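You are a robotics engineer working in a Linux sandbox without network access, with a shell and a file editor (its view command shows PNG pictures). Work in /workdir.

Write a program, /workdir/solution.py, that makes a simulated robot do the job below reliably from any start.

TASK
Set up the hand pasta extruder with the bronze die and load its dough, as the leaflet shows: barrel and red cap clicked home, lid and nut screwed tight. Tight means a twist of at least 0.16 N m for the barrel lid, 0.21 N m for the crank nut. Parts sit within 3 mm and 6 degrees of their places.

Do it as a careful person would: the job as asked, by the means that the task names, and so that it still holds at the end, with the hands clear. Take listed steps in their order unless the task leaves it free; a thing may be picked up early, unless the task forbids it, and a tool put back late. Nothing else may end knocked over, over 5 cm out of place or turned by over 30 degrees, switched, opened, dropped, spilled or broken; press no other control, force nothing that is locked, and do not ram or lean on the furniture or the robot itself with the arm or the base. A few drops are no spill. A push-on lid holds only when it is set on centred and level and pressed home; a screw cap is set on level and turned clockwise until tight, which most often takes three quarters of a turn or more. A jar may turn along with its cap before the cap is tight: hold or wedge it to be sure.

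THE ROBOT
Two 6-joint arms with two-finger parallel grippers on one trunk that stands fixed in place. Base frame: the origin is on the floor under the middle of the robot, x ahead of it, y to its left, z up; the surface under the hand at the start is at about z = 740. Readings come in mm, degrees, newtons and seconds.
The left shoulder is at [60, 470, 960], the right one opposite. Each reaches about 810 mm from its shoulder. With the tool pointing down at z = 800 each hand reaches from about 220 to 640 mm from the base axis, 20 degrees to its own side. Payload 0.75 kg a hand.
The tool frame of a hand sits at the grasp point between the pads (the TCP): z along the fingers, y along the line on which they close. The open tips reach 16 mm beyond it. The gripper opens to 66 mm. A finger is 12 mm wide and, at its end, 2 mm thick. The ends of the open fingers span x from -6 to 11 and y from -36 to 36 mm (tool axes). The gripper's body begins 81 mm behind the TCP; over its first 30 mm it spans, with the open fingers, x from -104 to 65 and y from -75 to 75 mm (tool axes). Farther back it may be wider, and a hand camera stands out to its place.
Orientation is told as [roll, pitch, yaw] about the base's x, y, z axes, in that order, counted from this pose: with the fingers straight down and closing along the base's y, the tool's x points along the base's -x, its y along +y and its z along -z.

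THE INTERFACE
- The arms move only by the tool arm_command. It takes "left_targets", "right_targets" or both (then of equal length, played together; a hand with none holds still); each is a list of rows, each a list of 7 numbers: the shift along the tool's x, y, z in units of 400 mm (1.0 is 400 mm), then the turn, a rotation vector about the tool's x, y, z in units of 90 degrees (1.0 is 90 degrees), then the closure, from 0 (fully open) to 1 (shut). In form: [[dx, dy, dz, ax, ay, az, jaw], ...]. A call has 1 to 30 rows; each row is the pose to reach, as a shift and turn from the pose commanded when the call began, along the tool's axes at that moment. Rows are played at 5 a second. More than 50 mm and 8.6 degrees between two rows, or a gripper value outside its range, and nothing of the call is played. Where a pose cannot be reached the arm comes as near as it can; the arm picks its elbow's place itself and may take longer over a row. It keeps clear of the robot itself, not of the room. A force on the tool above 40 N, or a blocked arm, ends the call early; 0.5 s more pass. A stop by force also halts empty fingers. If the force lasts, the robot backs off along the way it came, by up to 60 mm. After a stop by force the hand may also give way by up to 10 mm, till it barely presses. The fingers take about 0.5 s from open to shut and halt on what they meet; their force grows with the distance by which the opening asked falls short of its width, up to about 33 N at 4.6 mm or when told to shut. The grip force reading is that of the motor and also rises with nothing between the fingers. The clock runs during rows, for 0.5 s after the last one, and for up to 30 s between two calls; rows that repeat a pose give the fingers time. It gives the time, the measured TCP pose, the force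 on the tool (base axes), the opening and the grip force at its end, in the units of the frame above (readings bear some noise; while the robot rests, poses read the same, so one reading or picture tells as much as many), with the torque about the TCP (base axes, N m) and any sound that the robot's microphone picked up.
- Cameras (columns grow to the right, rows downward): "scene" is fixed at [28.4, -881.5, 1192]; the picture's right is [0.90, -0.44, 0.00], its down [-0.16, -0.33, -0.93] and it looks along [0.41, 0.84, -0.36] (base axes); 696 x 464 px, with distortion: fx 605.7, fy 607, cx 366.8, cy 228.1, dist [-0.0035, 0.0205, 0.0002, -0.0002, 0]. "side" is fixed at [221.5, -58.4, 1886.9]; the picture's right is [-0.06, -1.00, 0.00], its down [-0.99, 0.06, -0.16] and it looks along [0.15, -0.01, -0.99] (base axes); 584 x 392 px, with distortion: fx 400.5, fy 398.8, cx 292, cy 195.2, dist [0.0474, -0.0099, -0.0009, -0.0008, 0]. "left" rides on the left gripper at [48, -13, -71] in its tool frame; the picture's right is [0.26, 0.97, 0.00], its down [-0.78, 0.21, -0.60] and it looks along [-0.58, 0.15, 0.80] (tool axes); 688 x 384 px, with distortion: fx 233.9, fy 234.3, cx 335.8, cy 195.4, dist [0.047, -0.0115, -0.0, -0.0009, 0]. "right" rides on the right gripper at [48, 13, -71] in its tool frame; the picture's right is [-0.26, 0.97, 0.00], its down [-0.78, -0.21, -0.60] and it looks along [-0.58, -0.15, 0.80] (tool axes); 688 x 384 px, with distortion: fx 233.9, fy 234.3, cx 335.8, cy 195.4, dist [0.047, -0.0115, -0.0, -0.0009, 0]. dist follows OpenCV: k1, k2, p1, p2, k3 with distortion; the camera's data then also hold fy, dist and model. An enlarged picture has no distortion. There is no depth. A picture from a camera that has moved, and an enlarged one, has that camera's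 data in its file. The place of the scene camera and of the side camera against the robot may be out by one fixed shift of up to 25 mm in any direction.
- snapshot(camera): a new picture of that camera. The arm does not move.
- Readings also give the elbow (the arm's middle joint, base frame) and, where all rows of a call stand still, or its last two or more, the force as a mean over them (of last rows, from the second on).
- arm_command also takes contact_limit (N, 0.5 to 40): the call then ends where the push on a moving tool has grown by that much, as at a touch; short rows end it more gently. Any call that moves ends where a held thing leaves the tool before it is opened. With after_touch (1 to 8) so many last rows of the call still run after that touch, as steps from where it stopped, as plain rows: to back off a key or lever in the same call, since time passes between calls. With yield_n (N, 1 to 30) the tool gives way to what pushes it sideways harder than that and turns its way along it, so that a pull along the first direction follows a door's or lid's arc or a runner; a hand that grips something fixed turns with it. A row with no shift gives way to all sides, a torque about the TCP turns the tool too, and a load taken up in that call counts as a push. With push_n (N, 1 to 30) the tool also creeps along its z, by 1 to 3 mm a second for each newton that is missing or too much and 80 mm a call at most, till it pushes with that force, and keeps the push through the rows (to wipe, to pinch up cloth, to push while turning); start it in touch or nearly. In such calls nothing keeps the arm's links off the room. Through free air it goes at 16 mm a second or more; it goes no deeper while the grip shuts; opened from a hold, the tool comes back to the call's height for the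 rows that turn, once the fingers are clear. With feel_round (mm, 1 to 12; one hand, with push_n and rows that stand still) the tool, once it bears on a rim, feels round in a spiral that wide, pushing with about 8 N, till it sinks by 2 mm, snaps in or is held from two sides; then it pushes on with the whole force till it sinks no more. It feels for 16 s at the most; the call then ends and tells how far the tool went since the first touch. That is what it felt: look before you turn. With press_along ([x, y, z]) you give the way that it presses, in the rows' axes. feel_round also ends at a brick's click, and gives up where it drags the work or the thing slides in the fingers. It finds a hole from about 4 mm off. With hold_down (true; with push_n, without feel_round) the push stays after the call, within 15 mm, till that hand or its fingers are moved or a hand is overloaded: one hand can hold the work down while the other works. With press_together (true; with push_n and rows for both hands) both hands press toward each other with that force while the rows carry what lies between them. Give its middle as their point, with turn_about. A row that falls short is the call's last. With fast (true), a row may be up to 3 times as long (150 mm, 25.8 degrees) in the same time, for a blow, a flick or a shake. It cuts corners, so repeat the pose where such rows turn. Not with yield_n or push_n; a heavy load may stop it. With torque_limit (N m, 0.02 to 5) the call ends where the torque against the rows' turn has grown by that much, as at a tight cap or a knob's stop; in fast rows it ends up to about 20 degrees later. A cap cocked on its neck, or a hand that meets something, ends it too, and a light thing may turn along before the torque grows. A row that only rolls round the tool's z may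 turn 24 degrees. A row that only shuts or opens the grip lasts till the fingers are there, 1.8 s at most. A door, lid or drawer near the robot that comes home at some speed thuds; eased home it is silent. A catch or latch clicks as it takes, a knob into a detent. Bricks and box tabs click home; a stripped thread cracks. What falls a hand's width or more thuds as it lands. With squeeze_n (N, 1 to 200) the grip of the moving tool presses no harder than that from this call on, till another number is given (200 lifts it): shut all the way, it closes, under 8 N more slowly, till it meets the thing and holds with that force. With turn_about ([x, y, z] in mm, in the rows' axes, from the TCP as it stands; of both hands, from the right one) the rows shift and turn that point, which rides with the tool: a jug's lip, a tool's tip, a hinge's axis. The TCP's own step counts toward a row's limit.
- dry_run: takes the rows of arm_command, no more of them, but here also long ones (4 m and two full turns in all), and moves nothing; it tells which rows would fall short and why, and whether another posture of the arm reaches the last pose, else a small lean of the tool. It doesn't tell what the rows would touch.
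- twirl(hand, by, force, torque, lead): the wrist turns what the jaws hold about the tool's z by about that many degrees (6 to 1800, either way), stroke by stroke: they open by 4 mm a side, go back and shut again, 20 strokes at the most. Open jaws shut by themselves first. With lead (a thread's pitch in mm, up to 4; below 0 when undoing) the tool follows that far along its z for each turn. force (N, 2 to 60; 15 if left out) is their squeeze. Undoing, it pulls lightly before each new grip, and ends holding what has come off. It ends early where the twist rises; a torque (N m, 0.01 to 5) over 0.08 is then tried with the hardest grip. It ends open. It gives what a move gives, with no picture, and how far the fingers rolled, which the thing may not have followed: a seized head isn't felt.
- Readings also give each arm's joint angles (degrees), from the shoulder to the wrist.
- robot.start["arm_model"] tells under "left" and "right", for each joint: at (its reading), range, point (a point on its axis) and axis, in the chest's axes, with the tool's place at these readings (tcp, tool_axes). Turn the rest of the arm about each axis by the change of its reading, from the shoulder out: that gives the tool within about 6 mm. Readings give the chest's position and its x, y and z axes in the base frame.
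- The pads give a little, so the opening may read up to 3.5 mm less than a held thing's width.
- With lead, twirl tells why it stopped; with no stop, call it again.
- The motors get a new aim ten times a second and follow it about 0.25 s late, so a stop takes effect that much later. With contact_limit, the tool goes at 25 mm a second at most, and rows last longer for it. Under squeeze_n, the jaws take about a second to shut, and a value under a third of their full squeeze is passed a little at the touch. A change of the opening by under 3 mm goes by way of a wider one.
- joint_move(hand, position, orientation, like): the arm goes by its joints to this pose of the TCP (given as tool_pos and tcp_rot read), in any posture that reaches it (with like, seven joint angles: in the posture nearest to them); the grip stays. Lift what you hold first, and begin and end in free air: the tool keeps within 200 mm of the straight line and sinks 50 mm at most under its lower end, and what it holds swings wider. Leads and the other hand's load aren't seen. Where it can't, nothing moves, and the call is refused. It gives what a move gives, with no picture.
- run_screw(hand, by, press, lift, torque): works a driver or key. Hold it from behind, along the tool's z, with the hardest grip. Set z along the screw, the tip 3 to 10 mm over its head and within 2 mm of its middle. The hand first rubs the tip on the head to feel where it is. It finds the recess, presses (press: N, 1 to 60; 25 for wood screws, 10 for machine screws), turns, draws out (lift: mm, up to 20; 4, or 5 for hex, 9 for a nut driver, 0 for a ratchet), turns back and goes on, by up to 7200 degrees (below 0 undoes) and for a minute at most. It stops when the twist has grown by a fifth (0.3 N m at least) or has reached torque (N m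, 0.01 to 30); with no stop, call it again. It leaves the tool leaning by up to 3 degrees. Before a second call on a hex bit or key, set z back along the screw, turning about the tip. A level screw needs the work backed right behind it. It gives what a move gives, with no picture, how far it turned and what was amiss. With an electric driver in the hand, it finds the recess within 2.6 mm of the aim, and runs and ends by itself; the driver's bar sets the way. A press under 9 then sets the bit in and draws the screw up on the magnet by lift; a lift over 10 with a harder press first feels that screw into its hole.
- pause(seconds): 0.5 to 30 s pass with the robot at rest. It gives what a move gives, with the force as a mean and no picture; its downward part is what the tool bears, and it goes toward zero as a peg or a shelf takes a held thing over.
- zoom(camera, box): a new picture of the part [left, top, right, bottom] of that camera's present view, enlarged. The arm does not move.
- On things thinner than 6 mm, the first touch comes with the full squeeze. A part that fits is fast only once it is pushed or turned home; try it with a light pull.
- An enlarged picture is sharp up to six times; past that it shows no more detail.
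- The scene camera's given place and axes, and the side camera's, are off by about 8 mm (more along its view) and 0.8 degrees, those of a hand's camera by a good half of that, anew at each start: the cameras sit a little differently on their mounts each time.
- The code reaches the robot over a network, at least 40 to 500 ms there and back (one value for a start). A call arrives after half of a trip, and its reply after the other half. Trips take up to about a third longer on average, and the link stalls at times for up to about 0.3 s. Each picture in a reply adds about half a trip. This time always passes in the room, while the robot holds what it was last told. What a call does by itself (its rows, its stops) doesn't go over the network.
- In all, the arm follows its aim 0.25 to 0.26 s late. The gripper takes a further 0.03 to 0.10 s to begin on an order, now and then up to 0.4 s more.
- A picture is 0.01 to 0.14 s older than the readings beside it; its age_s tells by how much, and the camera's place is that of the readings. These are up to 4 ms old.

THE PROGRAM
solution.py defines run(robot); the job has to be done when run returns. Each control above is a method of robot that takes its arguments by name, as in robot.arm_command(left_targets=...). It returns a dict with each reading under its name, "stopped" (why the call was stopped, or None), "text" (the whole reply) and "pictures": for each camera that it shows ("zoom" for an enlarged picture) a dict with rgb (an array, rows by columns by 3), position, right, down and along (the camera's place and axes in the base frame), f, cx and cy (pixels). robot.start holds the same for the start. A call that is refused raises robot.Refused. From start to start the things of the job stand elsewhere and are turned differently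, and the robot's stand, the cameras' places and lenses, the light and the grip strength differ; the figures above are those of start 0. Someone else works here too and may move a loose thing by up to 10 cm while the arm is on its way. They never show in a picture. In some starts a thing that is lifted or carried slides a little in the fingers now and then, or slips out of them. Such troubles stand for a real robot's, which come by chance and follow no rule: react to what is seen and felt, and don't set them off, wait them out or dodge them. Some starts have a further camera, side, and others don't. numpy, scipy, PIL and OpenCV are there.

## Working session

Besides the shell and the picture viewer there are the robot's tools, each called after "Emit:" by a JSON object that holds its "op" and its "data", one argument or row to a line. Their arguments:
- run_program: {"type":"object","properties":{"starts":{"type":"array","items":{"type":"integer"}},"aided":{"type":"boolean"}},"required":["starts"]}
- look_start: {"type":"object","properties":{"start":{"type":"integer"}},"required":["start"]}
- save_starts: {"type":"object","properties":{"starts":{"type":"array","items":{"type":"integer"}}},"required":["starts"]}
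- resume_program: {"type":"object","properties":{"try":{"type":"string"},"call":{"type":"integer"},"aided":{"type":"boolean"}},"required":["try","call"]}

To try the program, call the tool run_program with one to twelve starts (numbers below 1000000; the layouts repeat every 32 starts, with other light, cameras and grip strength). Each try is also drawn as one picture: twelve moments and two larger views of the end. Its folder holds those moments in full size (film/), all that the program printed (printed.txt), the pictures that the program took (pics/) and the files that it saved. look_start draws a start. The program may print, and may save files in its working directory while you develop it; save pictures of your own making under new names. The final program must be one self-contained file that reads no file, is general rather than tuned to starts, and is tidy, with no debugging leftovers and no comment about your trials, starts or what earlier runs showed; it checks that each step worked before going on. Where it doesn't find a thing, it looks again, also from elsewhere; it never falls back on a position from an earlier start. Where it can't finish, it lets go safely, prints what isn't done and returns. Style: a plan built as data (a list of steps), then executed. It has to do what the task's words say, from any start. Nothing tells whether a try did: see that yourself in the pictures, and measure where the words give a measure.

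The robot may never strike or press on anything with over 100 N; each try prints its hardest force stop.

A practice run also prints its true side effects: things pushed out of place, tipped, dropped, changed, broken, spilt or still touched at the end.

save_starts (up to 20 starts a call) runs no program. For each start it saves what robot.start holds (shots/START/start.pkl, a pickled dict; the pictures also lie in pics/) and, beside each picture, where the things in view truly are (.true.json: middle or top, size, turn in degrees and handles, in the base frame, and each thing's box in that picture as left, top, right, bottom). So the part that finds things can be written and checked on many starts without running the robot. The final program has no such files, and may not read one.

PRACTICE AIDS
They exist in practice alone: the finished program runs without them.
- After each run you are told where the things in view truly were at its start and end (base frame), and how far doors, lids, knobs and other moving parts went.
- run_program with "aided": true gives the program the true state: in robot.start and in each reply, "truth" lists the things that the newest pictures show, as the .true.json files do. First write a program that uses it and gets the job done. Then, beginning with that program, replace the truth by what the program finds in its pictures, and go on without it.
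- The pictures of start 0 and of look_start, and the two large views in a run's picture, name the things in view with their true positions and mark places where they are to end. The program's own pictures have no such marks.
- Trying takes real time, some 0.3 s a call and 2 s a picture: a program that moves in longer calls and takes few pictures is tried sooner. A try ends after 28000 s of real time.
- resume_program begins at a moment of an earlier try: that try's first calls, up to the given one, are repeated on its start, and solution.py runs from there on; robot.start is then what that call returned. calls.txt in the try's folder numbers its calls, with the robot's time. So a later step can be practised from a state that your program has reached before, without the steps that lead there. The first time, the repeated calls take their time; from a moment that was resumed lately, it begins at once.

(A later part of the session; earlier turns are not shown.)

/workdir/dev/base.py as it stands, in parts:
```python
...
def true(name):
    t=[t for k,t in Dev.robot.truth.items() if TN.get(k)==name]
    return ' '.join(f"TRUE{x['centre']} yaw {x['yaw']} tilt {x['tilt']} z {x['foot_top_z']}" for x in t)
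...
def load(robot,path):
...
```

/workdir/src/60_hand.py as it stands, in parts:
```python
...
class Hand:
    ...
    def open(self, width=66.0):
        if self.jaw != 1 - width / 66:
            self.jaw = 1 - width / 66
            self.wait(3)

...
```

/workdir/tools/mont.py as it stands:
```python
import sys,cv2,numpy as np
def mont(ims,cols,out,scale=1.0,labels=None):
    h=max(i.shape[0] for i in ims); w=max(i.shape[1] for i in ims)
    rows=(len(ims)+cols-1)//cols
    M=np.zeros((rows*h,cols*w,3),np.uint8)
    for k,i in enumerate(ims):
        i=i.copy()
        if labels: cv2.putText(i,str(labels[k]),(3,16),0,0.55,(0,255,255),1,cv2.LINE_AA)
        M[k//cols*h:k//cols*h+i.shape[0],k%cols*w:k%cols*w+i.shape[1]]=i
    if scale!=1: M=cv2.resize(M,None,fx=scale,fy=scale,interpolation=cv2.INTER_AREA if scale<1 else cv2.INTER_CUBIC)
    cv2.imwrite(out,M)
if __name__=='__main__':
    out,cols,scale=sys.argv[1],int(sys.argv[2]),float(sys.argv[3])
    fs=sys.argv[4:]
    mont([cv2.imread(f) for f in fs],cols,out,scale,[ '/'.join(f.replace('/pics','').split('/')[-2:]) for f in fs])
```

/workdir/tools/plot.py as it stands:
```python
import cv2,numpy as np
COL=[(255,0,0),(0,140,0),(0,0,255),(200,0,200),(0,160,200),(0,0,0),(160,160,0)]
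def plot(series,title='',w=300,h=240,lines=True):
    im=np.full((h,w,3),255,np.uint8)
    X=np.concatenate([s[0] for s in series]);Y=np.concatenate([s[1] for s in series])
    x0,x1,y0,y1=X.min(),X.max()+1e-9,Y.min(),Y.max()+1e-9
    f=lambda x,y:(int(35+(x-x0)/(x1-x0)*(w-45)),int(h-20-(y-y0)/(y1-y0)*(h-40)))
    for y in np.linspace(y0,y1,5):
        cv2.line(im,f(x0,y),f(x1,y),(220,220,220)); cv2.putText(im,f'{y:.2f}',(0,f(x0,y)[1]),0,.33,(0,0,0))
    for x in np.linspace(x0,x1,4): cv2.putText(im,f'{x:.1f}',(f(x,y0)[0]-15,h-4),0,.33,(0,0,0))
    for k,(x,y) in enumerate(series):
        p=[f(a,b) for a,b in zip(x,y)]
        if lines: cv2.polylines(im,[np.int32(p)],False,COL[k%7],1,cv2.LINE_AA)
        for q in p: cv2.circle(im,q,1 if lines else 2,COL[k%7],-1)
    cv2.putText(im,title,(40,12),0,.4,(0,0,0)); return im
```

```bash
cd /workdir && cat dev/base.py dev/e5.py tools/build.py tools/ed.py tools/lg; cat src/55_search.py
```

```text
# development harness: log, checkpoints, overlays
import pickle, time, os, sys, traceback, re
cv2.setNumThreads(1)
np.set_printoptions(suppress=True, linewidth=220, precision=1)
class Dev: robot=None; n=0; pic=0
def log(*a):
    r=Dev.robot
    with open('log.txt','a') as f: print(f'{r.count:4d} {r.clock:6.1f} {time.process_time():5.1f}',*[f'{x:.2f}' if isinstance(x,float) else x for x in a],file=f)
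class Proxy:
    def __init__(s,robot): s._r=robot; s.start=robot.start; s.Refused=robot.Refused; s.count=0; s.clock=0.; s.truth={}; s.note(robot.start); Dev.robot=s
    def note(s,r):
        for t in r.get('truth') or []:
            n=t['name']
            if n=='firm dough ball':
                b=[k for k in(n,n+'2') if k in s.truth]; d=[norm(np.subtract(s.truth[k]['centre'],t['centre'])) for k in b]
                n=n if not b else n+'2' if len(b)==1 and d[0]>10 else b[int(np.argmin(d))]
            s.truth[n]=t
    def __getattr__(s,name):
        def f(**kw):
            s.count+=1; r=getattr(s._r,name)(**kw); s.clock=r.get('clock',s.clock); s.note(r); s.last=r
            x=[l for l in r['text'].splitlines() if not re.match(r'(left_|right_|chest|clock|truth)',l) and l.strip()]
            k=re.sub(r'[-\d.]+','',' '.join(x))
            if name not in('zoom','snapshot') and (r.get('stopped') or k not in SEEN or re.search('sound|hear|click|thud|crack',k)): SEEN.add(k); log('TEXT',name,' | '.join(x)[:400])
            return r
        return f
SEEN=set()
TN={'small floured pan':'pan','swing wire arm':'wire arm','bronze rigatoni die':'die','hopper funnel':'funnel','feed auger':'auger','extruder crank':'crank','firm dough ball':'ball','firm dough ball2':'ball','loop pusher':'pusher','post cap':'cap','extruder barrel':'barrel','barrel lid':'lid','crank nut':'nut','steel spaghetti die':'steel die','extruder stand':'stand','dough board':'board','drying block':'block'}
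def true(name):
    t=[t for k,t in Dev.robot.truth.items() if TN.get(k)==name]
    return ' '.join(f"TRUE{x['centre']} yaw {x['yaw']} tilt {x['tilt']} z {x['foot_top_z']}" for x in t)
def truepose(t):
    n=TN[t['name']]; s=KINDS[n].shape; R=turn('z',t['yaw']+(90 if n=='stand' else 0))
    if n=='crank' and t['tilt']>45: R=R@turn('x',90)
    T=shift(*t['centre'])@R@shift(*-s.middle)
    T[2,3]=max(740,t['foot_top_z'][0])+(11 if n=='crank' else 0)
    return T
def overlay(view,bodies,k=1,most=900):
    im=cv2.resize(np.ascontiguousarray(view.rgb[:,:,::-1]),None,fx=k,fy=k,interpolation=cv2.INTER_CUBIC)
    for i,b in enumerate(bodies):
        o=Outline(view,b,most)
        if len(o.rows)<1: continue
        o.project()
        for p in (o.pixels+.5)*k-.5: cv2.circle(im,tuple(int(x) for x in np.round(p*16)),14,[(0,255,0),(255,0,255),(0,255,255),(255,255,0),(0,0,255)][i%5],-1,cv2.LINE_AA,4)
    return im
def show(tag,views,bodies):
    Dev.pic+=1; os.makedirs('o',exist_ok=True)
    cv2.imwrite(f'o/{Dev.robot.count:04d}_{tag.replace(" ","")}.jpg',np.hstack([overlay(v,bodies)[:382,:688] for v in views]),[1,88])
    record('views',(tag,Dev.robot.count,[{**viewdata(v),'rgb':cv2.imencode('.jpg',v.rgb,[1,97,cv2.IMWRITE_JPEG_SAMPLING_FACTOR,cv2.IMWRITE_JPEG_SAMPLING_FACTOR_444])[1]} for v in views],[freeze(b) for b in bodies],[freeze(b) for b in views[0].screens if isinstance(b,Part)]))
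def record(name,x):
    with open(name+'.pkl','ab') as f: pickle.dump(x,f)
def freeze(b): return dict(name=b.name,kind=[k for k,v in KINDS.items() if v is b.kind][0],pose=b.pose,rides=b.rides and b.rides.name,extra={k:v for k,v in vars(b).items() if k not in('name','kind','shape','local','rides','grip')})
def save(cell,tag):
    os.makedirs('ck',exist_ok=True)
    st=dict(start={**cell.robot.start,'pictures':{h:{**cell.robot.start['pictures'][h],'rgb':np.zeros((384,688,0))} for h in('left','right')}},count=cell.robot.count,truth=cell.robot.truth,things=[freeze(b) for b in cell.things],cell={k:v for k,v in vars(cell).items() if k not in('robot','things','hands')},
      hands=[({k:getattr(h,k) for k in('aim','jaw','trim','trim_doubt','joints','width')},vars(h.linkage),h.held and (h.held.name,h.held.kind.grips.index(h.grip))) for h in cell.hands])
    pickle.dump(st,open(f'ck/{cell.robot.count}.pkl','wb')); log('CHECKPOINT',tag)
def load(robot,path):
    st=pickle.load(open(path,'rb')); now=robot.start; robot.start=st['start']; robot.count=st['count']; robot.truth={**st['truth'],**robot.truth}
    cell=Cell(robot); vars(cell).update(st['cell'])
    for t in st['things']: p=Part({'ball':'first ball','ball2':'second ball'}.get(t['name'],t['name']),t['pose']); vars(p).update(t['extra']); cell.things.append(p)
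    for h,(a,l,held) in zip(cell.hands,st['hands']):
        vars(h).update(a); vars(h.linkage).update(l); h.update()
        if held: h.held=cell[held[0]]; h.grip=h.held.kind.grips[held[1]]; h.held.ride(h.tool)
        if now and 'left_tool_pos' in now: h.read(now)
    for t in st['things']:
        if t['rides'] and cell[t['rides']]: cell[t['name']].ride(cell[t['rides']])
    return cell
def from_truth(cell):
    T=cell.robot.truth; C=cell['stand'].pose@inv(truepose(T['extruder stand'])); cell.floor=TABLE
    for k,t in T.items():
        if k in TN and k!='extruder stand': n=TN[k]; cell.things.append(Part(n if n!='ball' else 'second ball' if cell['first ball'] else 'first ball',C@truepose(t)))
    cell.things.append(Part('leaflet',cell['stand'].pose@shift(225)))
    cell.things.append(Part('wall',cell['stand'].pose@shift(0,690)))
def viewdata(v): return dict(rgb=v.rgb,f=v.f,cx=v.centre[0],cy=v.centre[1],pose=v.camera.pose,robot=[([PALM,FOREARM,UPPER_ARM,*FINGERS].index(b.shape),b.pose) for b in v.screens if not isinstance(b,Part)])
def run(robot):
    robot=Proxy(robot)
    try: experiment(robot)
    except Exception: log(traceback.format_exc()); print(traceback.format_exc().splitlines()[-1])
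    log('END')
def brief(*names):
    T={TN.get(k):t for k,t in Dev.robot.truth.items()}
    return ' '.join(f"{n}{[int(x) for x in T[n]['centre']]} y{T[n]['yaw']:.0f} t{T[n]['tilt']}" for n in names if n in T)
def experiment(robot):
    cell=load(robot,'/workdir/runs/016_start0/ck/205.pkl')
    for h in cell.hands: h.sync()
    for text,step in PLAN[7:]:
        log('STEP',text); cell.heard=''; step(cell); save(cell,text)
import glob,sys
parts=[open(f).read().rstrip('\n') for f in sorted(glob.glob('/workdir/src/[0-9][0-9]_*.py'))]
extra=[open(f).read() if f.endswith('.py') else f for f in sys.argv[1:]]
s='\n\n\n'.join(parts+extra)+'\n'
if not extra: s=''.join(l for l in s.splitlines(True) if not l.rstrip().endswith('#dev'))
compile(s,'solution.py','exec'); open('/workdir/solution.py','w').write(s); print(len(s.splitlines()),'lines')
import re,glob
def path(f): return glob.glob(f'/workdir/src/{f}_*.py')[0] if isinstance(f,int) else '/workdir/'+f
def rep(f,a,b):
    p=path(f); s=open(p).read(); assert s.count(a)==1,(f,s.count(a),a[:60]); open(p,'w').write(s.replace(a,b))
def redef(f,name,new):
    """replace a def/class (any indentation) by new text"""
    p=path(f); L=open(p).read().split('\n'); I=[i for i,l in enumerate(L) if re.match(rf'\s*(def|class) {name}\b',l)]; assert len(I)==1,(name,I)
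    i=I[0]; ind=len(L[i])-len(L[i].lstrip()); j=i+1
    while j<len(L) and (not L[j].strip() or len(L[j])-len(L[j].lstrip())>ind): j+=1
    if new.strip():
        while not L[j-1].strip(): j-=1
    open(p,'w').write('\n'.join(L[:i]+(new.strip('\n').split('\n') if new.strip() else [])+L[j:]))
#!/bin/bash
# lg RUN[_start] : compact log
r=${1/_/_start}; [[ $r == *start* ]] || r="$r*"; cat /workdir/runs/$r/log.txt | sed 's/TRUE//g; s/\.0\([],\ ]\)/\1/g; s/  */ /g; s/\[ /[/g; s/-0\. /0 /g; s/\. / /g' | grep -v "joints allow a turn about the tool's z of: [^|]*$" | sed -E '/STEP|CHECK|END|TEXT|TROUBLE/!s/^ [0-9]+ [0-9.]+ [0-9.]+ //' | grep -v '^ *[~^]*$'
# ---------------------------------------------------------------- searching by colour

# Ranges of lightness, warmth and greenness (logarithmic), counted from those of the table's wood.
COLOURS = {
    "plain": ((-1.5, 3), (-1.4, -0.28), (-0.15, 0.1)),
    "pale": ((0.1, 3), (-1.4, -0.33), (-0.15, 0.1)),
    "black": ((-3, -0.05), (-1.4, -0.28), (-0.15, 0.1)),
    "slate": ((-0.8, 0.65), (-1.4, -0.48), (-0.15, 0.1)),
    "red": ((-1.5, 1), (0, 2), (-2, -0.22)),
    "yellow": ((0.1, 2), (-0.25, 0.32), (0.09, 0.4)),
    "bronze": ((-1, 0.9), (0.22, 1.2), (0.05, 0.4)),
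    "beech": ((0.25, 1.3), (-0.2, 0.2), (-0.02, 0.09)),
    "floury": ((0.3, 2), (-0.7, 0.2), (-0.1, 0.1)),
}
LEVELS = np.array([2, 7, 13, 20, 30, 42, 56, 72, 90, 110, 135, 160.0])


class Palette:
    """Which pixels of a view have which colour. Those that show the robot are left out."""

    def __init__(self, view):
        self.view = view
        columns, rows = (np.arange(4, n, 8) for n in view.size)
        rays = view.rays(np.stack(np.meshgrid(columns, rows), -1)).reshape(-1, 3)
        ends = view.eye + rays * ((view.eye[2] - TABLE) / np.maximum(-rays[:, 2:], 0.1))
        robot = [screen for screen in view.screens if not isinstance(screen, Part)]
        free = np.uint8(~screened(ends, view.eye, robot)).reshape(len(rows), -1)
        free = cv2.erode(free, np.ones((3, 3), np.uint8))
        self.free = cv2.resize(free * 255, tuple(view.size), interpolation=cv2.INTER_NEAREST)
        shades = np.log(cv2.GaussianBlur(view.rgb.astype(np.float32), (0, 0), 0.7) + 8)
        shades = shades @ np.float32([[0.3, 1, -0.5], [0.55, 0, 1], [0.15, -1, -0.5]])
        wood = shades[np.ix_(rows, columns)].reshape(-1, 3)
        wood = wood[(free.ravel() > 0) & (np.abs(wood[:, 1] - 0.55) < 0.3) & on_table(ends)]
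        wood = np.median(wood, 0) if len(wood) > 20 else np.array([4.4, 0.47, 0.02])
        self.masks = {name: np.packbits(cv2.inRange(shades, *(np.array(ranges).T + wood)) & self.free)
                      for name, ranges in COLOURS.items()}

    def mask(self, colour):
        return np.unpackbits(self.masks[colour], count=self.free.size).reshape(self.free.shape) * np.uint8(255)

    def levels(self, colour, corner, cell, size):
        """For each cell of a grid and each height: whether it has the colour, and whether it is seen at all."""
        lens = np.array([[self.view.f, 0, self.view.centre[0]], [0, self.view.f, self.view.centre[1]], [0, 0, 1]])
        picture = np.dstack([self.mask(colour), self.free])
        layers = []
        for z in LEVELS:
            plane = [[cell, 0, corner[0]], [0, cell, corner[1]], [0, 0, TABLE + z], [0, 0, 1]]
            mapping = lens @ inv(self.view.camera.pose)[:3] @ plane
            ahead = np.add.outer(np.arange(size[1]) * mapping[2, 1], np.arange(size[0]) * mapping[2, 0]) > -mapping[2, 2]
            layers.append(cv2.warpPerspective(picture, mapping, size, flags=cv2.WARP_INVERSE_MAP) * ahead[..., None])
        return np.array(layers, np.uint16)


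def on_table(points):
    return (np.abs(points[..., :2] - WORK_MIDDLE) < WORK_HALF).all(-1)


def places(kind, rest, palettes, middle=WORK_MIDDLE, half=WORK_HALF, count=4):
    """Likely (score, pose) of a thing that rests on the table in a given way, best first."""
    cell = 5.0 if kind.shape.radius > 95 else 2.5
    rest = shift(*-carry(rest, kind.shape.middle)[:2]) @ rest
    pad = int((kind.shape.radius + 6 * cell) / cell)
    size = np.int32(2 * np.ones(2) * half / cell) + 1
    corner = np.asarray(middle)[:2] - half
    hits = sum(palette.levels(kind.colour, corner - pad * cell, cell, tuple(size + 2 * pad)) for palette in palettes)
    votes = np.int16(100 * (hits[..., 0] + np.float32(20)) / (hits[..., 1] + np.float32(100)))

    random = np.random.default_rng(0)
    skin = carry(rest, random.permutation(kind.shape.skin)[:2500])
    around = random.choice(skin, 900) + 3 * cell * unit(random.normal(size=(900, 3)) * [1, 1, 0])
    inside, around = skin[:50], np.resize(around[cdist(around[:, :2], skin[:, :2]).min(1) > 2 * cell], (50, 3))
    points, signs = np.r_[inside, around], [1] * len(inside) + [-1] * len(around)
    layers = np.abs(points[:, 2:] - LEVELS).argmin(1)
    period = 360 if lean(rest) > 1 else kind.period
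    yaws = np.arange(0, period or 1, 6 if kind.shape.radius > 60 else 12)
    best, which = np.zeros(size[::-1], np.int16), np.zeros(size[::-1], np.int16)
    for yaw in yaws:
        total = np.zeros_like(best)
        for (i, j), k, sign in zip(np.int32(carry(turn("z", yaw), points)[:, :2] / cell + pad + 0.5), layers, signs):
            (np.add if sign > 0 else np.subtract)(total, votes[k, j:j + size[1], i:i + size[0]], total)
        which[total > best] = yaw
        best = np.maximum(best, total)
    found = []
    for _ in range(count):
        j, i = np.unravel_index(best.argmax(), best.shape)
        found.append((best[j, i] / 100 / len(inside),
                      shift(*(corner + cell * np.array([i, j])), TABLE) @ turn("z", float(which[j, i])) @ rest))
        cv2.circle(best, (int(i), int(j)), int(min(kind.shape.radius, 30) / cell), 0, -1)
    return found
```

```bash
cd /workdir && cat src/10_geometry.py | sed -n 1,101p | grep -v '^$' | head -90; cat src/40_linkage.py | grep -v '^$'; cat tools/lib.py | head -20; tools/lg 039 | tail -30
```

```text
"""Assembles the hand pasta extruder as its leaflet shows.
The parts are found, and followed while they are fitted, by matching solid models of them to the
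edges in the hand cameras' pictures. The extruder's stand serves as the target on which both arms
are calibrated. Lengths are in mm, angles in degrees, poses are 4 x 4 matrices in the base frame.
"""
import itertools
import cv2
import numpy as np
from scipy.sparse.csgraph import dijkstra
from scipy.spatial import ConvexHull, cKDTree
from scipy.spatial.distance import cdist
from scipy.spatial.transform import Rotation
TABLE = 740.0
WORK_MIDDLE, WORK_HALF = np.array([530.0, 0.0]), np.array([330.0, 680.0])
UP = np.array([0.0, 0.0, 1.0])
norm = np.linalg.norm
class Trouble(Exception):
    """A step did not work."""
class Stopped(Trouble):
    """The robot ended a move early."""
# ---------------------------------------------------------------- geometry
def shift(x=0.0, y=0.0, z=0.0):
    pose = np.eye(4)
    pose[:3, 3] = x, y, z
    return pose
def turn(axis, angle):
    """A turn about the x, y or z axis; an array of angles gives an array of poses."""
    i, j = {"x": (1, 2), "y": (2, 0), "z": (0, 1)}[axis]
    a = np.radians(angle)
    pose = np.zeros(np.shape(a) + (4, 4)) + np.eye(4)
    pose[..., i, i] = pose[..., j, j] = np.cos(a)
    pose[..., j, i] = np.sin(a)
    pose[..., i, j] = -np.sin(a)
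    return pose
def inv(pose):
    return np.linalg.inv(pose)
def carry(pose, points):
    """Points of a frame, seen from outside it."""
    points = np.asarray(points, float)
    if pose.ndim == 2:
        return points @ pose[:3, :3].T + pose[:3, 3]
    return points @ np.swapaxes(pose[..., :3, :3], -1, -2) + pose[..., None, :3, 3]
def nudged(pose, step):
    """The pose shifted by step[:3] and turned about its own origin by the vector step[3:]."""
    new = pose.copy()
    new[:3, :3] = Rotation.from_rotvec(step[3:], degrees=True).as_matrix() @ pose[:3, :3]
    new[:3, 3] += step[:3]
    return new
def gap(pose, goal):
    """The step that nudges a pose to the goal."""
    spin = Rotation.from_matrix(goal[:3, :3] @ pose[:3, :3].T).as_rotvec(degrees=True)
    return np.r_[goal[:3, 3] - pose[:3, 3], spin]
def unit(vectors):
    return vectors / (norm(vectors, axis=-1, keepdims=True) + 1e-12)
def wrap(angle, period=360.0):
    return (angle + period / 2) % period - period / 2
def bearing(vector):
    return np.degrees(np.arctan2(vector[..., 1], vector[..., 0]))
def lean(pose):
    """The angle between a frame's z axis and the vertical."""
    return np.degrees(np.arccos(np.clip(pose[..., 2, 2], -1, 1)))
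def aligning(a, b):
    """The least turn that takes direction a to direction b."""
    axis = np.cross(a, b)
    return nudged(np.eye(4), np.r_[0, 0, 0, unit(axis) * np.degrees(np.arctan2(norm(axis), np.dot(a, b)))])
def middles(length, step):
    """Evenly spread fractions of a length, about one step apart."""
    count = max(1, int(length / step + 0.43))
    return (np.arange(count) + 0.5) / count
# ---------------------------------------------------------------- an arm's linkage
DOWNWARD = np.diag([-1.0, 1.0, -1.0])
def read_pose(reply, side):
    pose = shift(*reply[side + "_tool_pos"])
    pose[:3, :3] = Rotation.from_euler("xyz", reply[side + "_tcp_rot"], degrees=True).as_matrix() @ DOWNWARD
    return pose
def picture_pose(picture):
    pose = shift(*picture["position"])
    pose[:3, :3] = Rotation.from_matrix(np.c_[picture["right"], picture["down"], picture["along"]]).as_matrix()
    return pose
def pointing(place, heading, tilt, roll=0.0):
    """A tool pose whose fingers point down, raised by `tilt` toward `heading`."""
    return shift(*place) @ turn("z", heading) @ turn("y", 180 - np.asarray(tilt)) @ turn("z", roll)
class Linkage:
    """One arm's joints as the robot believes them to be, and the errors found by calibration.
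    `errors` holds the steps by which the shoulder and the camera's mount are off, then the joints' zeros.
    """
    DOUBT = np.array([40, 40, 4, 0.8, 0.8, 6, 5, 5, 6, 0.3, 0.3, 0.3, 0.01, 0.6, 0.6, 2.5, 2.5, 4])
    def __init__(self, start, side):
        model = start["arm_model"][side]
        moving = [0, 1, 3, 4, 5, 6]
        points, axes = np.array(model["point"])[moving], np.array(model["axis"])[moving]
        upper, fore, hand = points[2] - points[1], points[4] - points[2], model["tcp"] - points[4]
        self.shoulder = shift(*(points[1] + np.round(start["chest position"])))
        self.lengths = norm([upper, fore, hand], axis=1)
        self.bend = np.degrees(np.arccos(unit(upper) @ unit(fore)))
        self.bend = model["at"][3] - self.bend
        self.signs = np.sign([axes[0, 2], 1, 1, axes[3] @ fore, 1, axes[5] @ hand])
        self.limits = np.array(model["range"])[moving].T
        self.drawn_mount = inv(read_pose(start, side)) @ picture_pose(start["pictures"][side])
        self.errors, self.doubt, self.sightings = np.zeros(18), self.DOUBT.copy(), []
    def frames(self, joints):
        """The six links' frames, seen from the shoulder; the last is the tool's."""
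        q = np.moveaxis(np.asarray(joints, float), -1, 0)
        upper, fore, hand = self.lengths
        frames = [turn("z", q[0])]
        frames.append(frames[-1] @ turn("y", q[1] + self.bend))
        frames.append(frames[-1] @ shift(z=upper) @ turn("y", q[2] - self.bend))
        frames.append(frames[-1] @ shift(z=fore) @ turn("z", q[3]))
        frames.append(frames[-1] @ turn("y", q[4]))
        frames.append(frames[-1] @ turn("z", q[5]) @ shift(z=hand))
        return frames
    def solve(self, pose):
        """The joint angles for tool poses seen from the shoulder; NaN where out of reach."""
        upper, fore, hand = self.lengths
        wrist = pose[..., :3, 3] - hand * pose[..., :3, 2]
        span = norm(wrist, axis=-1)
        span = np.where((span < upper + fore) & (span > 50), span, np.nan)
        rise = np.arccos((upper ** 2 + span ** 2 - fore ** 2) / (2 * upper * span))
        lift = np.degrees(np.arccos(wrist[..., 2] / span) - rise)
        fold = 180 - np.degrees(np.arccos((upper ** 2 + fore ** 2 - span ** 2) / (2 * upper * fore)))
        rest = turn("y", -lift - fold) @ turn("z", -bearing(wrist)) @ pose
        return np.stack([bearing(wrist), lift - self.bend, fold + self.bend, bearing(rest[..., :, 2]), lean(rest),
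                         bearing(rest[..., 2, :2] * [-1, 1])], -1)
    def base(self, errors=None):
        return nudged(self.shoulder, (self.errors if errors is None else errors)[:6])
    def mount(self, errors=None):
        return nudged(self.drawn_mount, (self.errors if errors is None else errors)[6:12])
    def tool(self, joints, errors=None):
        """Where the tool truly is at these readings of the joints."""
        errors = self.errors if errors is None else errors
        return self.base(errors) @ self.frames(joints + errors[12:])[-1]
    def joints(self, pose):
        """The readings of the joints at which the tool truly has this pose."""
        return self.solve(inv(self.base()) @ pose) - self.errors[12:]
    def links(self, joints):
        return [self.base() @ frame for frame in self.frames(joints + self.errors[12:])]
    def jacobian(self, joints, point):
        """How a point that rides with the tool shifts and turns for one degree of each joint."""
        axes, origins = np.array([(link[:3, k], link[:3, 3])
                                  for link, k in zip(self.links(joints), (2, 1, 1, 2, 1, 2))]).transpose(1, 0, 2)
        return np.r_[np.radians(np.cross(axes, point - origins)).T, axes.T]
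    def sag(self, joints):
        """How far the joints hang from their aims, and how far their friction lets them stick either way."""
        links = self.links(joints)
        elbow, wrist, palm = links[2][:3, 3], links[3][:3, 3], carry(links[5], (0, 0, -100))
        lever = sum(-share * np.degrees(self.jacobian(joints, mass)[2]) * (np.arange(6) < count) / 1000
                    for share, mass, count in ((0.35, elbow, 2), (0.25, wrist, 3), (0.4, palm, 6)))
        return lever * [0, 3.15, 2.4, 14, 11, 0], np.abs(lever) * [0, 1.5, 0, 0, 0, 0] + [0.27, 0.12, 0.28, 0.2, 0.07, 0.3]
    def slack(self, joints):
        """Degrees left before a joint's end, a straight elbow or a straight wrist; below 0 if out of reach."""
        low = np.maximum(self.limits[0] + 4, [-120, -100, self.bend + 14, -170, 8, -175])
        return np.nan_to_num(np.minimum(joints - low, self.limits[1] - 4 - joints).min(-1), nan=-90)
    def calibrate(self, joints, camera_pose, covariance):
        """Takes in one more measured pose of the camera and fits the errors to all of them."""
        self.sightings.append((joints, camera_pose, inv(np.linalg.cholesky(covariance + loose(0.1, 0.1, 0.02, 0.02)))))
        self.refit()
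    def recentre(self, correction):
        """Moves all that was measured by a correction that brings the shoulder near its drawn place."""
        self.sightings = [(joints, correction @ pose, whiten) for joints, pose, whiten in self.sightings]
        self.errors[:6] = gap(self.shoulder, correction @ self.base())
        self.doubt[[0, 1, 5]] = 6, 6, 2.5
        self.refit()
    def refit(self):
        postures, seen, whiten = (np.array(column) for column in zip(*self.sightings))
        def misfit(errors):
            poses = self.tool(postures, errors) @ self.mount(errors)
            spins = Rotation.from_matrix(seen[:, :3, :3] @ poses[:, :3, :3].transpose(0, 2, 1)).as_rotvec(degrees=True)
            return (whiten @ np.c_[(seen - poses)[:, :3, 3], spins][..., None])[..., 0]
        weights = np.ones((len(seen), 1))
        for _ in range(4):
            now = misfit(self.errors)
            slopes = np.array([((misfit(self.errors + 0.001 * step) - now) * weights).ravel() / 0.001
                               for step in np.eye(18)]).T
            self.errors = self.errors - np.linalg.solve(
                slopes.T @ slopes + np.diag(self.doubt ** -2),
                slopes.T @ (now * weights).ravel() + self.errors / self.doubt ** 2)
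            weights = 1 / np.sqrt(1 + (misfit(self.errors) ** 2).sum(1, keepdims=True) / 40)
import glob,sys,pickle,json,time,os
sys.path.insert(0,'/workdir/tools')
for _f in sorted(glob.glob('/workdir/src/[0-9][0-9]_*.py')):
    exec(compile(open(_f).read(),_f,'exec'))
from mont import mont
from plot import plot
np.set_printoptions(suppress=True,linewidth=220,precision=2)
def campose(p):
    T=np.eye(4); R=np.c_[p['right'],p['down'],p['along']]; u,_,v=np.linalg.svd(R); T[:3,:3]=u@v; T[:3,3]=p['position']; return T
def overlay(view,bodies,k=1,crop=None,most=900,col=None):
    im=cv2.resize(np.ascontiguousarray(view.rgb[:,:,::-1]),None,fx=k,fy=k,interpolation=cv2.INTER_CUBIC); allp=[]
    for i,b in enumerate(bodies):
        o=Outline(view,b,most)
        if len(o.rows)<1: continue
        o.project(); allp.append(o.pixels)
        for p in (o.pixels+.5)*k-.5: cv2.circle(im,tuple(int(x) for x in np.round(p*16)),16,col or [(0,255,0),(255,0,255),(0,255,255),(255,255,0),(0,0,255)][i%5],-1,cv2.LINE_AA,4)
    if crop and allp:
        p=allp[0]*k; c=(p.min(0)+p.max(0))/2; r=np.ptp(p,axis=0).max()/2*1.12+4; s=crop/(2*r)
        im=cv2.warpAffine(im,np.array([[s,0,crop/2-s*c[0]],[0,s,crop/2-s*c[1]]]),(crop,crop),flags=cv2.INTER_AREA)
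    return im
sight first ball [-0.7 2 1.6 0 0 0 ] 0.98 65.90
take first ball left tilt 5.00 moved [-0.7 2 1.6 0 0 0 ]
close in [0.8 -0.5 -1.1]
sight first ball [0.7 0.1 -1.3 0 0 0 ] 0.97 29.60
Traceback (most recent call last):
 File "solution.py", line 1419, in go
 raise Trouble("the other arm is in the way")
<run_path>.Trouble: the other arm is in the way
During handling of the above exception, another exception occurred:
Traceback (most recent call last):
 File "solution.py", line 1974, in run
 try: experiment(robot)
 File "solution.py", line 1987, in experiment
 log('STEP',text); cell.heard=''; step(cell); save(cell,text)
 File "solution.py", line 1576, in __call__
 self.offer()
 File "solution.py", line 1585, in offer
 self.hand = hand = fetch(self.cell, part, self.goal, self.way)
 File "solution.py", line 1524, in fetch
 set_down(hand, pose)
 File "solution.py", line 1497, in set_down
 go(hand, LIFT[-1] @ pose @ inv(part.local))
 File "solution.py", line 1425, in go
 hand.travel(posture)
 File "solution.py", line 1027, in travel
 for start, end in itertools.pairwise(self.way_to(goal)):
 File "solution.py", line 1115, in way_to
 raise Trouble(f"no clear way for the {self.side} arm")
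<run_path>.Trouble: no clear way for the left arm
 617 1368.5 21.2 END
```

View /workdir/start0/pics/000_scene.png

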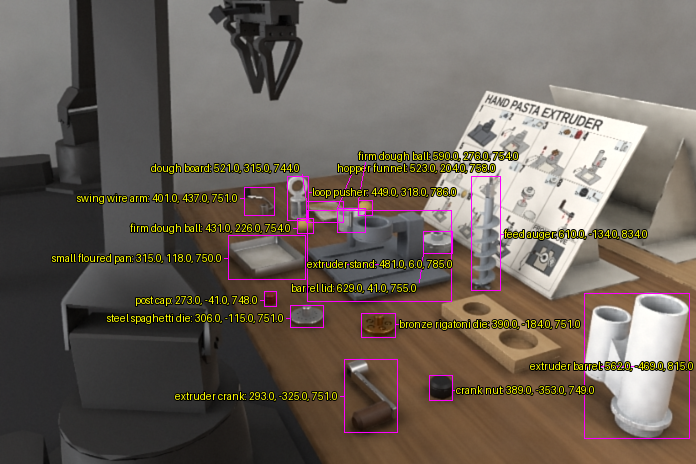

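```bash
cd /workdir && cat tools/offline.py; ls shots/1 shots/1/pics; python3 - <<'E'
import json,glob
for k in (1,6,18,13,10):
    for f in glob.glob(f'/workdir/shots/{k}/pics/*scene.true.json'):
        d=json.load(open(f)); d=d if isinstance(d,list) else d.get('things',d)
        print(k,[t for t in d if t['name']=='extruder barrel'])
E
sed -n 1,200p src/30_vision.py | grep -n "def \|class " ; grep -n "def \|class " src/20_solids.py
```

```text
def offline(s):
    cell=Cell(Still(s)); cell.floor=TABLE; T=truth(s)
    for t in T:
        if t['name'] not in TN: continue
        n=TN[t['name']]; sh=KINDS[n].shape; R=turn('z',t['yaw']+(90 if n=='stand' else 0))
        if n in('crank','barrel') and t['tilt']>45: R=R@turn('x',t['tilt'])
        P=shift(*t['centre'])@R@shift(*-sh.middle); P[2,3]+=max(740,t['foot_top_z'][0])-carry(P,sh.skin)[:,2].min()
        cell.things.append(Part(n+('2' if cell[n] else ''),n,P))
    if not cell['stand']: cell.things.append(Part('stand','stand',shift(165,115)@shift(*cell['steel die'].pose[:3,3])))
    cell.things.append(Part('leaflet','leaflet',cell['stand'].pose@shift(225)))
    return cell
up=lambda d:np.array([shift(z=d/2),shift(z=d+20)])
SEATS=[('pan','stand',shift(-7.5,0,12.2)@turn('z',90),np.array([shift(z=10),shift(-60,0,12),shift(-115,0,15)])),
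('wire arm','stand',POST@shift(z=49.8)@turn('z',164.5),up(31)),('die','stand',shift(z=67.3),up(21)),('cap','stand',POST@shift(z=70),up(11)),
('barrel','stand',shift(z=74)@turn('z',-90),up(15)),('funnel','barrel',HOPPER@shift(z=95.4),up(10)),('auger','stand',shift(z=89)@turn('z',45),up(135)),
('lid','barrel',shift(z=137.2),up(68)),('crank','stand',shift(z=244)@turn('z',135),up(35)),('nut','stand',shift(z=265.7),up(13)),
('ball','barrel',HOPPER@shift(z=112),up(20)),('ball2','barrel',HOPPER@shift(z=112),up(20)),('pusher','barrel',HOPPER@shift(z=89),up(43))]
shots/1:
pics
start.pkl

shots/1/pics:
000_left.json
000_left.png
000_left.true.json
000_right.json
000_right.png
000_right.true.json
000_scene.json
000_scene.png
000_scene.true.json
000_side.json
000_side.png
000_side.true.json
1 [{'name': 'extruder barrel', 'centre': [522.0, -520.0, 766.0], 'size': [116.0, 62.0, 150.0], 'yaw': -129.0, 'tilt': 93, 'foot_top_z': [726.0, 806.0], 'box': [494, 313, 584, 377]}]
6 [{'name': 'extruder barrel', 'centre': [443.0, -482.0, 766.0], 'size': [116.0, 62.0, 150.0], 'yaw': 144.0, 'tilt': 93, 'foot_top_z': [726.0, 806.0], 'box': [496, 307, 567, 388]}]
18 [{'name': 'extruder barrel', 'centre': [701.0, -495.0, 766.0], 'size': [116.0, 62.0, 150.0], 'yaw': -120.0, 'tilt': 93, 'foot_top_z': [726.0, 806.0], 'box': [555, 309, 689, 390]}]
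13 [{'name': 'extruder barrel', 'centre': [653.0, -83.0, 796.0], 'size': [116.0, 62.0, 150.0], 'yaw': 114.0, 'tilt': 55, 'foot_top_z': [712.0, 879.0], 'box': [473, 204, 547, 284]}]
10 [{'name': 'extruder barrel', 'centre': [538.0, -425.0, 821.0], 'size': [116.0, 62.0, 150.0], 'yaw': -90.0, 'tilt': 0, 'foot_top_z': [746.0, 896.0], 'box': [463, 221, 541, 357]}]
3:class Body:
6:    def __init__(self, shape, pose, rides=None, name=""):
11:    def pose(self):
15:    def pose(self, pose):
19:    def middle(self):
22:    def ride(self, other):
27:    def chain(self):
31:class View:
34:    def __init__(self, picture, camera, screens=()):
41:    def eye(self):
44:    def tones(self, blur):
52:    def project(self, points):
58:    def rays(self, pixels):
62:    def shows(self, pixels, border=2):
66:def screened(points, eye, screens):
79:def sample(image, pixels):
84:class Outline:
87:    def __init__(self, view, body, most=260):
101:    def project(self):
109:    def search(self, reach):
126:    def misfit(self, spread):
134:    def slopes(self, about):
141:    def support(self, spread=0.4):
150:def loose(across, up=None, tip=0.01, spin=0.01):
155:def fit(pairs, free, reaches=(6, 3, 1.5, 0.8), most=260):
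3:class Solid:
8:    def edges(self, eye):
20:class Lathe(Solid):
25:    def __init__(self, profile, at=np.eye(4), half=(0, 0), step=1.5, crease=40):
57:    def placed(self, rows):
62:    def loop(self, r, z, step):
78:    def distance(self, points):
86:    def edges(self, eye):
103:class Hull(Solid):
106:    def __init__(self, corners, step=1.5):
124:    def distance(self, points):
128:class Flight(Solid):
131:    def __init__(self, radius, low, high, pitch, phase, thickness):
142:    def distance(self, points):
150:def unseen(solid):
156:def box(x, y, z):
160:def arc(r, z, radius, start, end, count=4):
164:def rounded_box(x, y, z, r):
169:def rod(a, b, r):
177:class Shape:
180:    def __init__(self, *solids):
187:    def distance(self, points):
190:    def edges(self, eye):
193:    def hidden(self, points, eye, margin):
213:class Spheres:
216:    def __init__(self, *rows):
222:    def distance(self, points):
225:    def hidden(self, points, eye, margin):
```

```bash
cd /workdir && cat src/30_vision.py | grep -v '^$'; sed -n 177,212p src/20_solids.py | grep -v '^$'; sed -n 20,44p tools/lib.py
```

```text
# ---------------------------------------------------------------- fitting models to pictures
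class Body:
    """Something with a pose: a part, a finger or a camera. It may ride on another body."""
    def __init__(self, shape, pose, rides=None, name=""):
        self.shape, self.rides, self.name = shape, rides, name
        self.pose = pose
    @property
    def pose(self):
        return self.rides.pose @ self.local if self.rides else self.local
    @pose.setter
    def pose(self, pose):
        self.local = inv(self.rides.pose) @ pose if self.rides else pose
    @property
    def middle(self):
        return carry(self.pose, self.shape.middle)
    def ride(self, other):
        pose = self.pose
        self.rides = other
        self.pose = pose
    def chain(self):
        return [self] + (self.rides.chain() if self.rides else [])
class View:
    """An undistorted picture, the camera that took it and the bodies that may hide others in it."""
    def __init__(self, picture, camera, screens=()):
        self.rgb, self.camera, self.screens = picture["rgb"], camera, list(screens)
        self.f, self.centre = picture["f"], np.array([picture["cx"], picture["cy"]])
        self.size = np.array(self.rgb.shape[1::-1])
        self.blurs = {}
    @property
    def eye(self):
        return self.camera.pose[:3, 3]
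    def tones(self, blur):
        """The picture on a near-logarithmic scale, with its colours stressed."""
        if blur not in self.blurs:
            tones = np.log(cv2.GaussianBlur(self.rgb.astype(np.float32), (0, 0), blur) + 25)
            grey = tones.mean(2, keepdims=True)
            self.blurs[blur] = grey + 2 * (tones - grey)
        return self.blurs[blur]
    def project(self, points):
        """Pixels and depths of points."""
        local = carry(inv(self.camera.pose), points)
        depth = np.maximum(local[..., 2], 1e-3)
        return self.centre + self.f * local[..., :2] / depth[..., None], depth
    def rays(self, pixels):
        flat = (np.asarray(pixels, float) - self.centre) / self.f
        return unit(np.concatenate([flat, np.ones_like(flat[..., :1])], -1)) @ self.camera.pose[:3, :3].T
    def shows(self, pixels, border=2):
        return ((pixels >= border) & (pixels <= self.size - 1 - border)).all(-1)
def screened(points, eye, screens):
    """Which points lie behind one of the screens, as seen from the eye."""
    hidden = np.zeros(len(points), bool)
    rays = unit(points - eye)
    for screen in screens:
        away = screen.middle - eye
        near = ~hidden & (away @ away - (rays @ away) ** 2 < (screen.shape.radius + 2) ** 2)
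        if near.any():
            back = inv(screen.pose)
            hidden[near] = screen.shape.hidden(carry(back, points[near]), carry(back, eye), 0.4)
    return hidden
def sample(image, pixels):
    """An image's values at an (n, m, 2) array of pixels."""
    return cv2.remap(image, pixels.astype(np.float32), None, cv2.INTER_LINEAR, borderMode=cv2.BORDER_REPLICATE)
class Outline:
    """The edges of one body that one view should show."""
    def __init__(self, view, body, most=260):
        self.view, self.body = view, body
        eye = carry(inv(body.pose), view.eye)
        rows = body.shape.edges(eye)
        rows = rows[norm(np.cross(rows[:, 1], unit(eye - rows[:, 0])), axis=1) > 0.2]
        total = len(rows)
        rows = rows[view.shows(view.project(carry(body.pose, rows[:, 0]))[0])]
        share = len(rows) / max(total, 1)
        rows = rows[np.linspace(0, len(rows) - 1, min(len(rows), most)).astype(int)]
        rows = rows[~body.shape.hidden(rows[:, 0], eye, -0.15)]
        others = [screen for screen in view.screens if screen is not body]
        self.rows = rows[~screened(carry(body.pose, rows[:, 0]), view.eye, others)]
        self.share = share * len(self.rows) / max(len(rows), 1)
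    def project(self):
        pose = self.body.pose
        self.points = carry(pose, self.rows[:, 0])
        self.pixels, self.depth = self.view.project(self.points)
        self.along = unit(self.view.project(self.points + 0.05 * self.rows[:, 1] @ pose[:3, :3].T)[0] - self.pixels)
        self.across = self.along[:, ::-1] * [1, -1]
        self.scale = self.view.f / np.median(self.depth)
    def search(self, reach):
        """Looks across each edge, up to `reach` mm away, for steps in the picture."""
        self.project()
        span = max(reach * self.scale, 2.5)
        stride = max(span / 16, 0.5)
        blur = 0.8 if stride < 1.2 else 1.6 if stride < 2.5 else 3.0
        offsets = np.arange(-np.ceil(span / stride) - 2, np.ceil(span / stride) + 3) * stride
        grid = self.pixels[:, None] + offsets[:, None] * self.across[:, None]
        tones = sum(sample(self.view.tones(blur), grid + 1.5 * blur * k * self.along[:, None]) for k in (-1, 0, 1))
        slope = norm(tones[:, 2:] - tones[:, :-2], axis=2) * blur / (6 * stride)
        before, here, after = slope[:, :-2], slope[:, 1:-1], slope[:, 2:]
        peak = (here >= before) & (here > after)
        fraction = 0.5 * (before - after) / np.minimum(before - 2 * here + after, -1e-9)
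        self.found = (offsets[2:-2] + stride * fraction * peak) + (self.pixels * self.across).sum(1)[:, None]
        self.strength = peak * here ** 2 / (here ** 2 + 0.025 ** 2) * np.sqrt(here / (here.max(1, keepdims=True) + 1e-9))
        self.normal = self.across
    def misfit(self, spread):
        """For each edge point: how far off the picture's edge lies, in pixels, and how much that counts."""
        self.project()
        off = self.found - (self.pixels * self.normal).sum(1)[:, None]
        weights = self.strength * np.exp(-0.5 * (off / max(spread * self.scale, 0.8)) ** 2)
        total = weights.sum(1)
        return (weights * off).sum(1) / (total + 1e-9), total / (total + 0.15)
    def slopes(self, about):
        """How the edges move across themselves in the picture as the body is nudged about a point."""
        axes = self.view.camera.pose[:3, :3]
        inward = -((self.pixels - self.view.centre) * self.normal).sum(1)
        push = np.c_[self.view.f * self.normal, inward] / self.depth[:, None] @ axes.T
        return np.c_[push, np.radians(np.cross(self.points - about, push))]
    def support(self, spread=0.4):
        """The share of the edges that the picture confirms."""
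        if len(self.rows) < 4:
            return 0.0
        self.search(3 * spread)
        off = self.found - (self.pixels * self.normal).sum(1)[:, None]
        return float((self.strength * (np.abs(off) < max(1.5 * spread * self.scale, 1.2))).max(1).mean())
def loose(across, up=None, tip=0.01, spin=0.01):
    """The covariance of a pose that may be off by so many mm and degrees."""
    return np.diag(np.square([across, across, across if up is None else up, tip, tip, spin], dtype=float))
def fit(pairs, free, reaches=(6, 3, 1.5, 0.8), most=260):
    """Moves the free bodies until their models' edges lie on those in the pictures.
    `pairs` lists (view, body); `free` maps each body or camera that may move to the covariance of
    its present pose. Returns the covariance of each new pose.
    """
    bodies = list(free)
    slots = {body: slice(6 * k, 6 * k + 6) for k, body in enumerate(bodies)}
    starts = {body: body.local for body in bodies}
    prior = np.zeros((6 * len(bodies),) * 2)
    for body in bodies:
        prior[slots[body], slots[body]] = inv(free[body])
    matrix = prior
    for reach in reaches:
        outlines = [line for line in (Outline(view, body, most) for view, body in pairs) if len(line.rows) > 3]
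        for line in outlines:
            line.search(reach)
        for spread in reach * np.array([0.55, 0.45, 0.35, 0.25]):
            matrix = prior.copy()
            pull = prior @ np.concatenate([gap(b.pose, b.pose @ inv(b.local) @ starts[b]) for b in bodies])
            for line in outlines:
                off, weight = line.misfit(spread)
                rows = np.zeros((len(off), len(prior)))
                for sign, chain in ((1, line.body.chain()), (-1, line.view.camera.chain())):
                    for body in chain:
                        if body in slots:
                            rows[:, slots[body]] += sign * line.slopes(body.pose[:3, 3])
                noise = np.hypot(0.4, max(0.12, 0.5 * spread) * line.scale)
                weight = weight * min(1, 40 / len(off)) / noise ** 2
                matrix += rows.T @ (rows * weight[:, None])
                pull += rows.T @ (off * weight)
            step = np.linalg.solve(matrix, pull)
            for body in bodies:
                body.pose = nudged(body.pose, step[slots[body]])
    spread = inv(matrix)
    return {body: spread[slots[body], slots[body]] for body in bodies}
class Shape:
    """A union of solids."""
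    def __init__(self, *solids):
        self.solids = solids
        self.skin = np.concatenate([solid.skin for solid in solids])
        self.low, self.high = self.skin.min(0), self.skin.max(0)
        self.middle = (self.low + self.high) / 2
        self.radius = norm(self.skin - self.middle, axis=1).max()
    def distance(self, points):
        return np.min([solid.distance(points) for solid in self.solids], 0)
    def edges(self, eye):
        return np.concatenate([solid.edges(eye) for solid in self.solids if solid.shown])
    def hidden(self, points, eye, margin):
        """Which of the points lie behind this shape, grown by the margin, as seen from the eye."""
        rays = unit(eye - points) + 1e-9
        hidden = np.zeros(len(points), bool)
        for solid in self.solids:
            bounds = np.array([solid.skin.min(0) - margin - 0.5, solid.skin.max(0) + margin + 0.5])
            cuts = (bounds[:, None] - points) / rays
            near = np.maximum(cuts.min(0).max(1), 0)
            far = np.minimum(cuts.max(0).min(1), norm(eye - points, axis=1))
            todo = np.flatnonzero((near < far) & ~hidden)
            depth = near[todo]
            while len(todo):
                room = solid.distance(points[todo] + depth[:, None] * rays[todo]) - margin
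                hidden[todo[room < 0]] = True
                depth = depth + np.maximum(room, 0.6 + 0.02 * np.minimum(depth, 50))
                going = (room >= 0) & (depth < far[todo])
                todo, depth = todo[going], depth[going]
        return hidden
    return im
TN={'small floured pan':'pan','swing wire arm':'wire arm','bronze rigatoni die':'die','hopper funnel':'funnel','feed auger':'auger','extruder crank':'crank','firm dough ball':'ball','loop pusher':'pusher','post cap':'cap','extruder barrel':'barrel','barrel lid':'lid','crank nut':'nut','steel spaghetti die':'steel die','extruder stand':'stand','dough board':'board','drying block':'block'}
def undist(p):
    K=np.array([[p['f'],0,p['cx']],[0,p['fy'],p['cy']],[0,0,1]]); K2=K.copy(); K2[1,1]=p['f']
    return dict(p,rgb=cv2.undistort(p['rgb'],K,np.array(p['dist']),None,K2))
class Still:
    def __init__(s,n): s.start=pickle.load(open(f'/workdir/shots/{n}/start.pkl','rb'))
    def zoom(s,camera,box): return {'pictures':{'zoom':undist(s.start['pictures'][camera])}}
def loadpic(f):
    p=json.load(open(f[:-4]+'.json')); p['rgb']=cv2.imread(f)[:,:,::-1].copy(); return p
def records(f):
    out=[]
    for g in sorted(glob.glob(f)):
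        with open(g,'rb') as h:
            while True:
                try: out.append(pickle.load(h))
                except EOFError: break
    return out
def thaw(r):
    tag,n,V,B,S=r; P={t['name']:Part({'ball2':'second ball'}.get(t['name'],t['name']),t['pose']) for t in S+B}
    views=[View({**v,'rgb':cv2.imdecode(v['rgb'],1)},Body(None,v['pose']),[Body([PALM,FOREARM,UPPER_ARM,*FINGERS][i],p) for i,p in v['robot']]+list(P.values())) for v in V]
    return views,[P[t['name']] for t in B]
def log(*a): print(*[f'{x:.2f}' if isinstance(x,float) else x for x in a])
def show(*a): pass
def record(*a): pass
```

```bash
cd /workdir && rm -f view/a.png && python3 - <<'E'
import cv2,json,numpy as np
ims=[]
for k in (1,6,18,13):
    d=json.load(open(f'shots/{k}/pics/000_scene.true.json')); d=d if isinstance(d,list) else d.get('things',d)
    t=[t for t in d if t['name']=='extruder barrel'][0]; l,u,r,b=t['box']; cx,cy=(l+r)//2,(u+b)//2
    im=cv2.copyMakeBorder(cv2.imread(f'shots/{k}/pics/000_scene.png'),100,100,100,100,0)
    ims.append(cv2.resize(im[cy+100-65:cy+165,cx+100-85:cx+185],None,fx=2,fy=2,interpolation=cv2.INTER_CUBIC))
cv2.imwrite('view/a.png',np.hstack(ims))
E
```

```text
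(no output)
```

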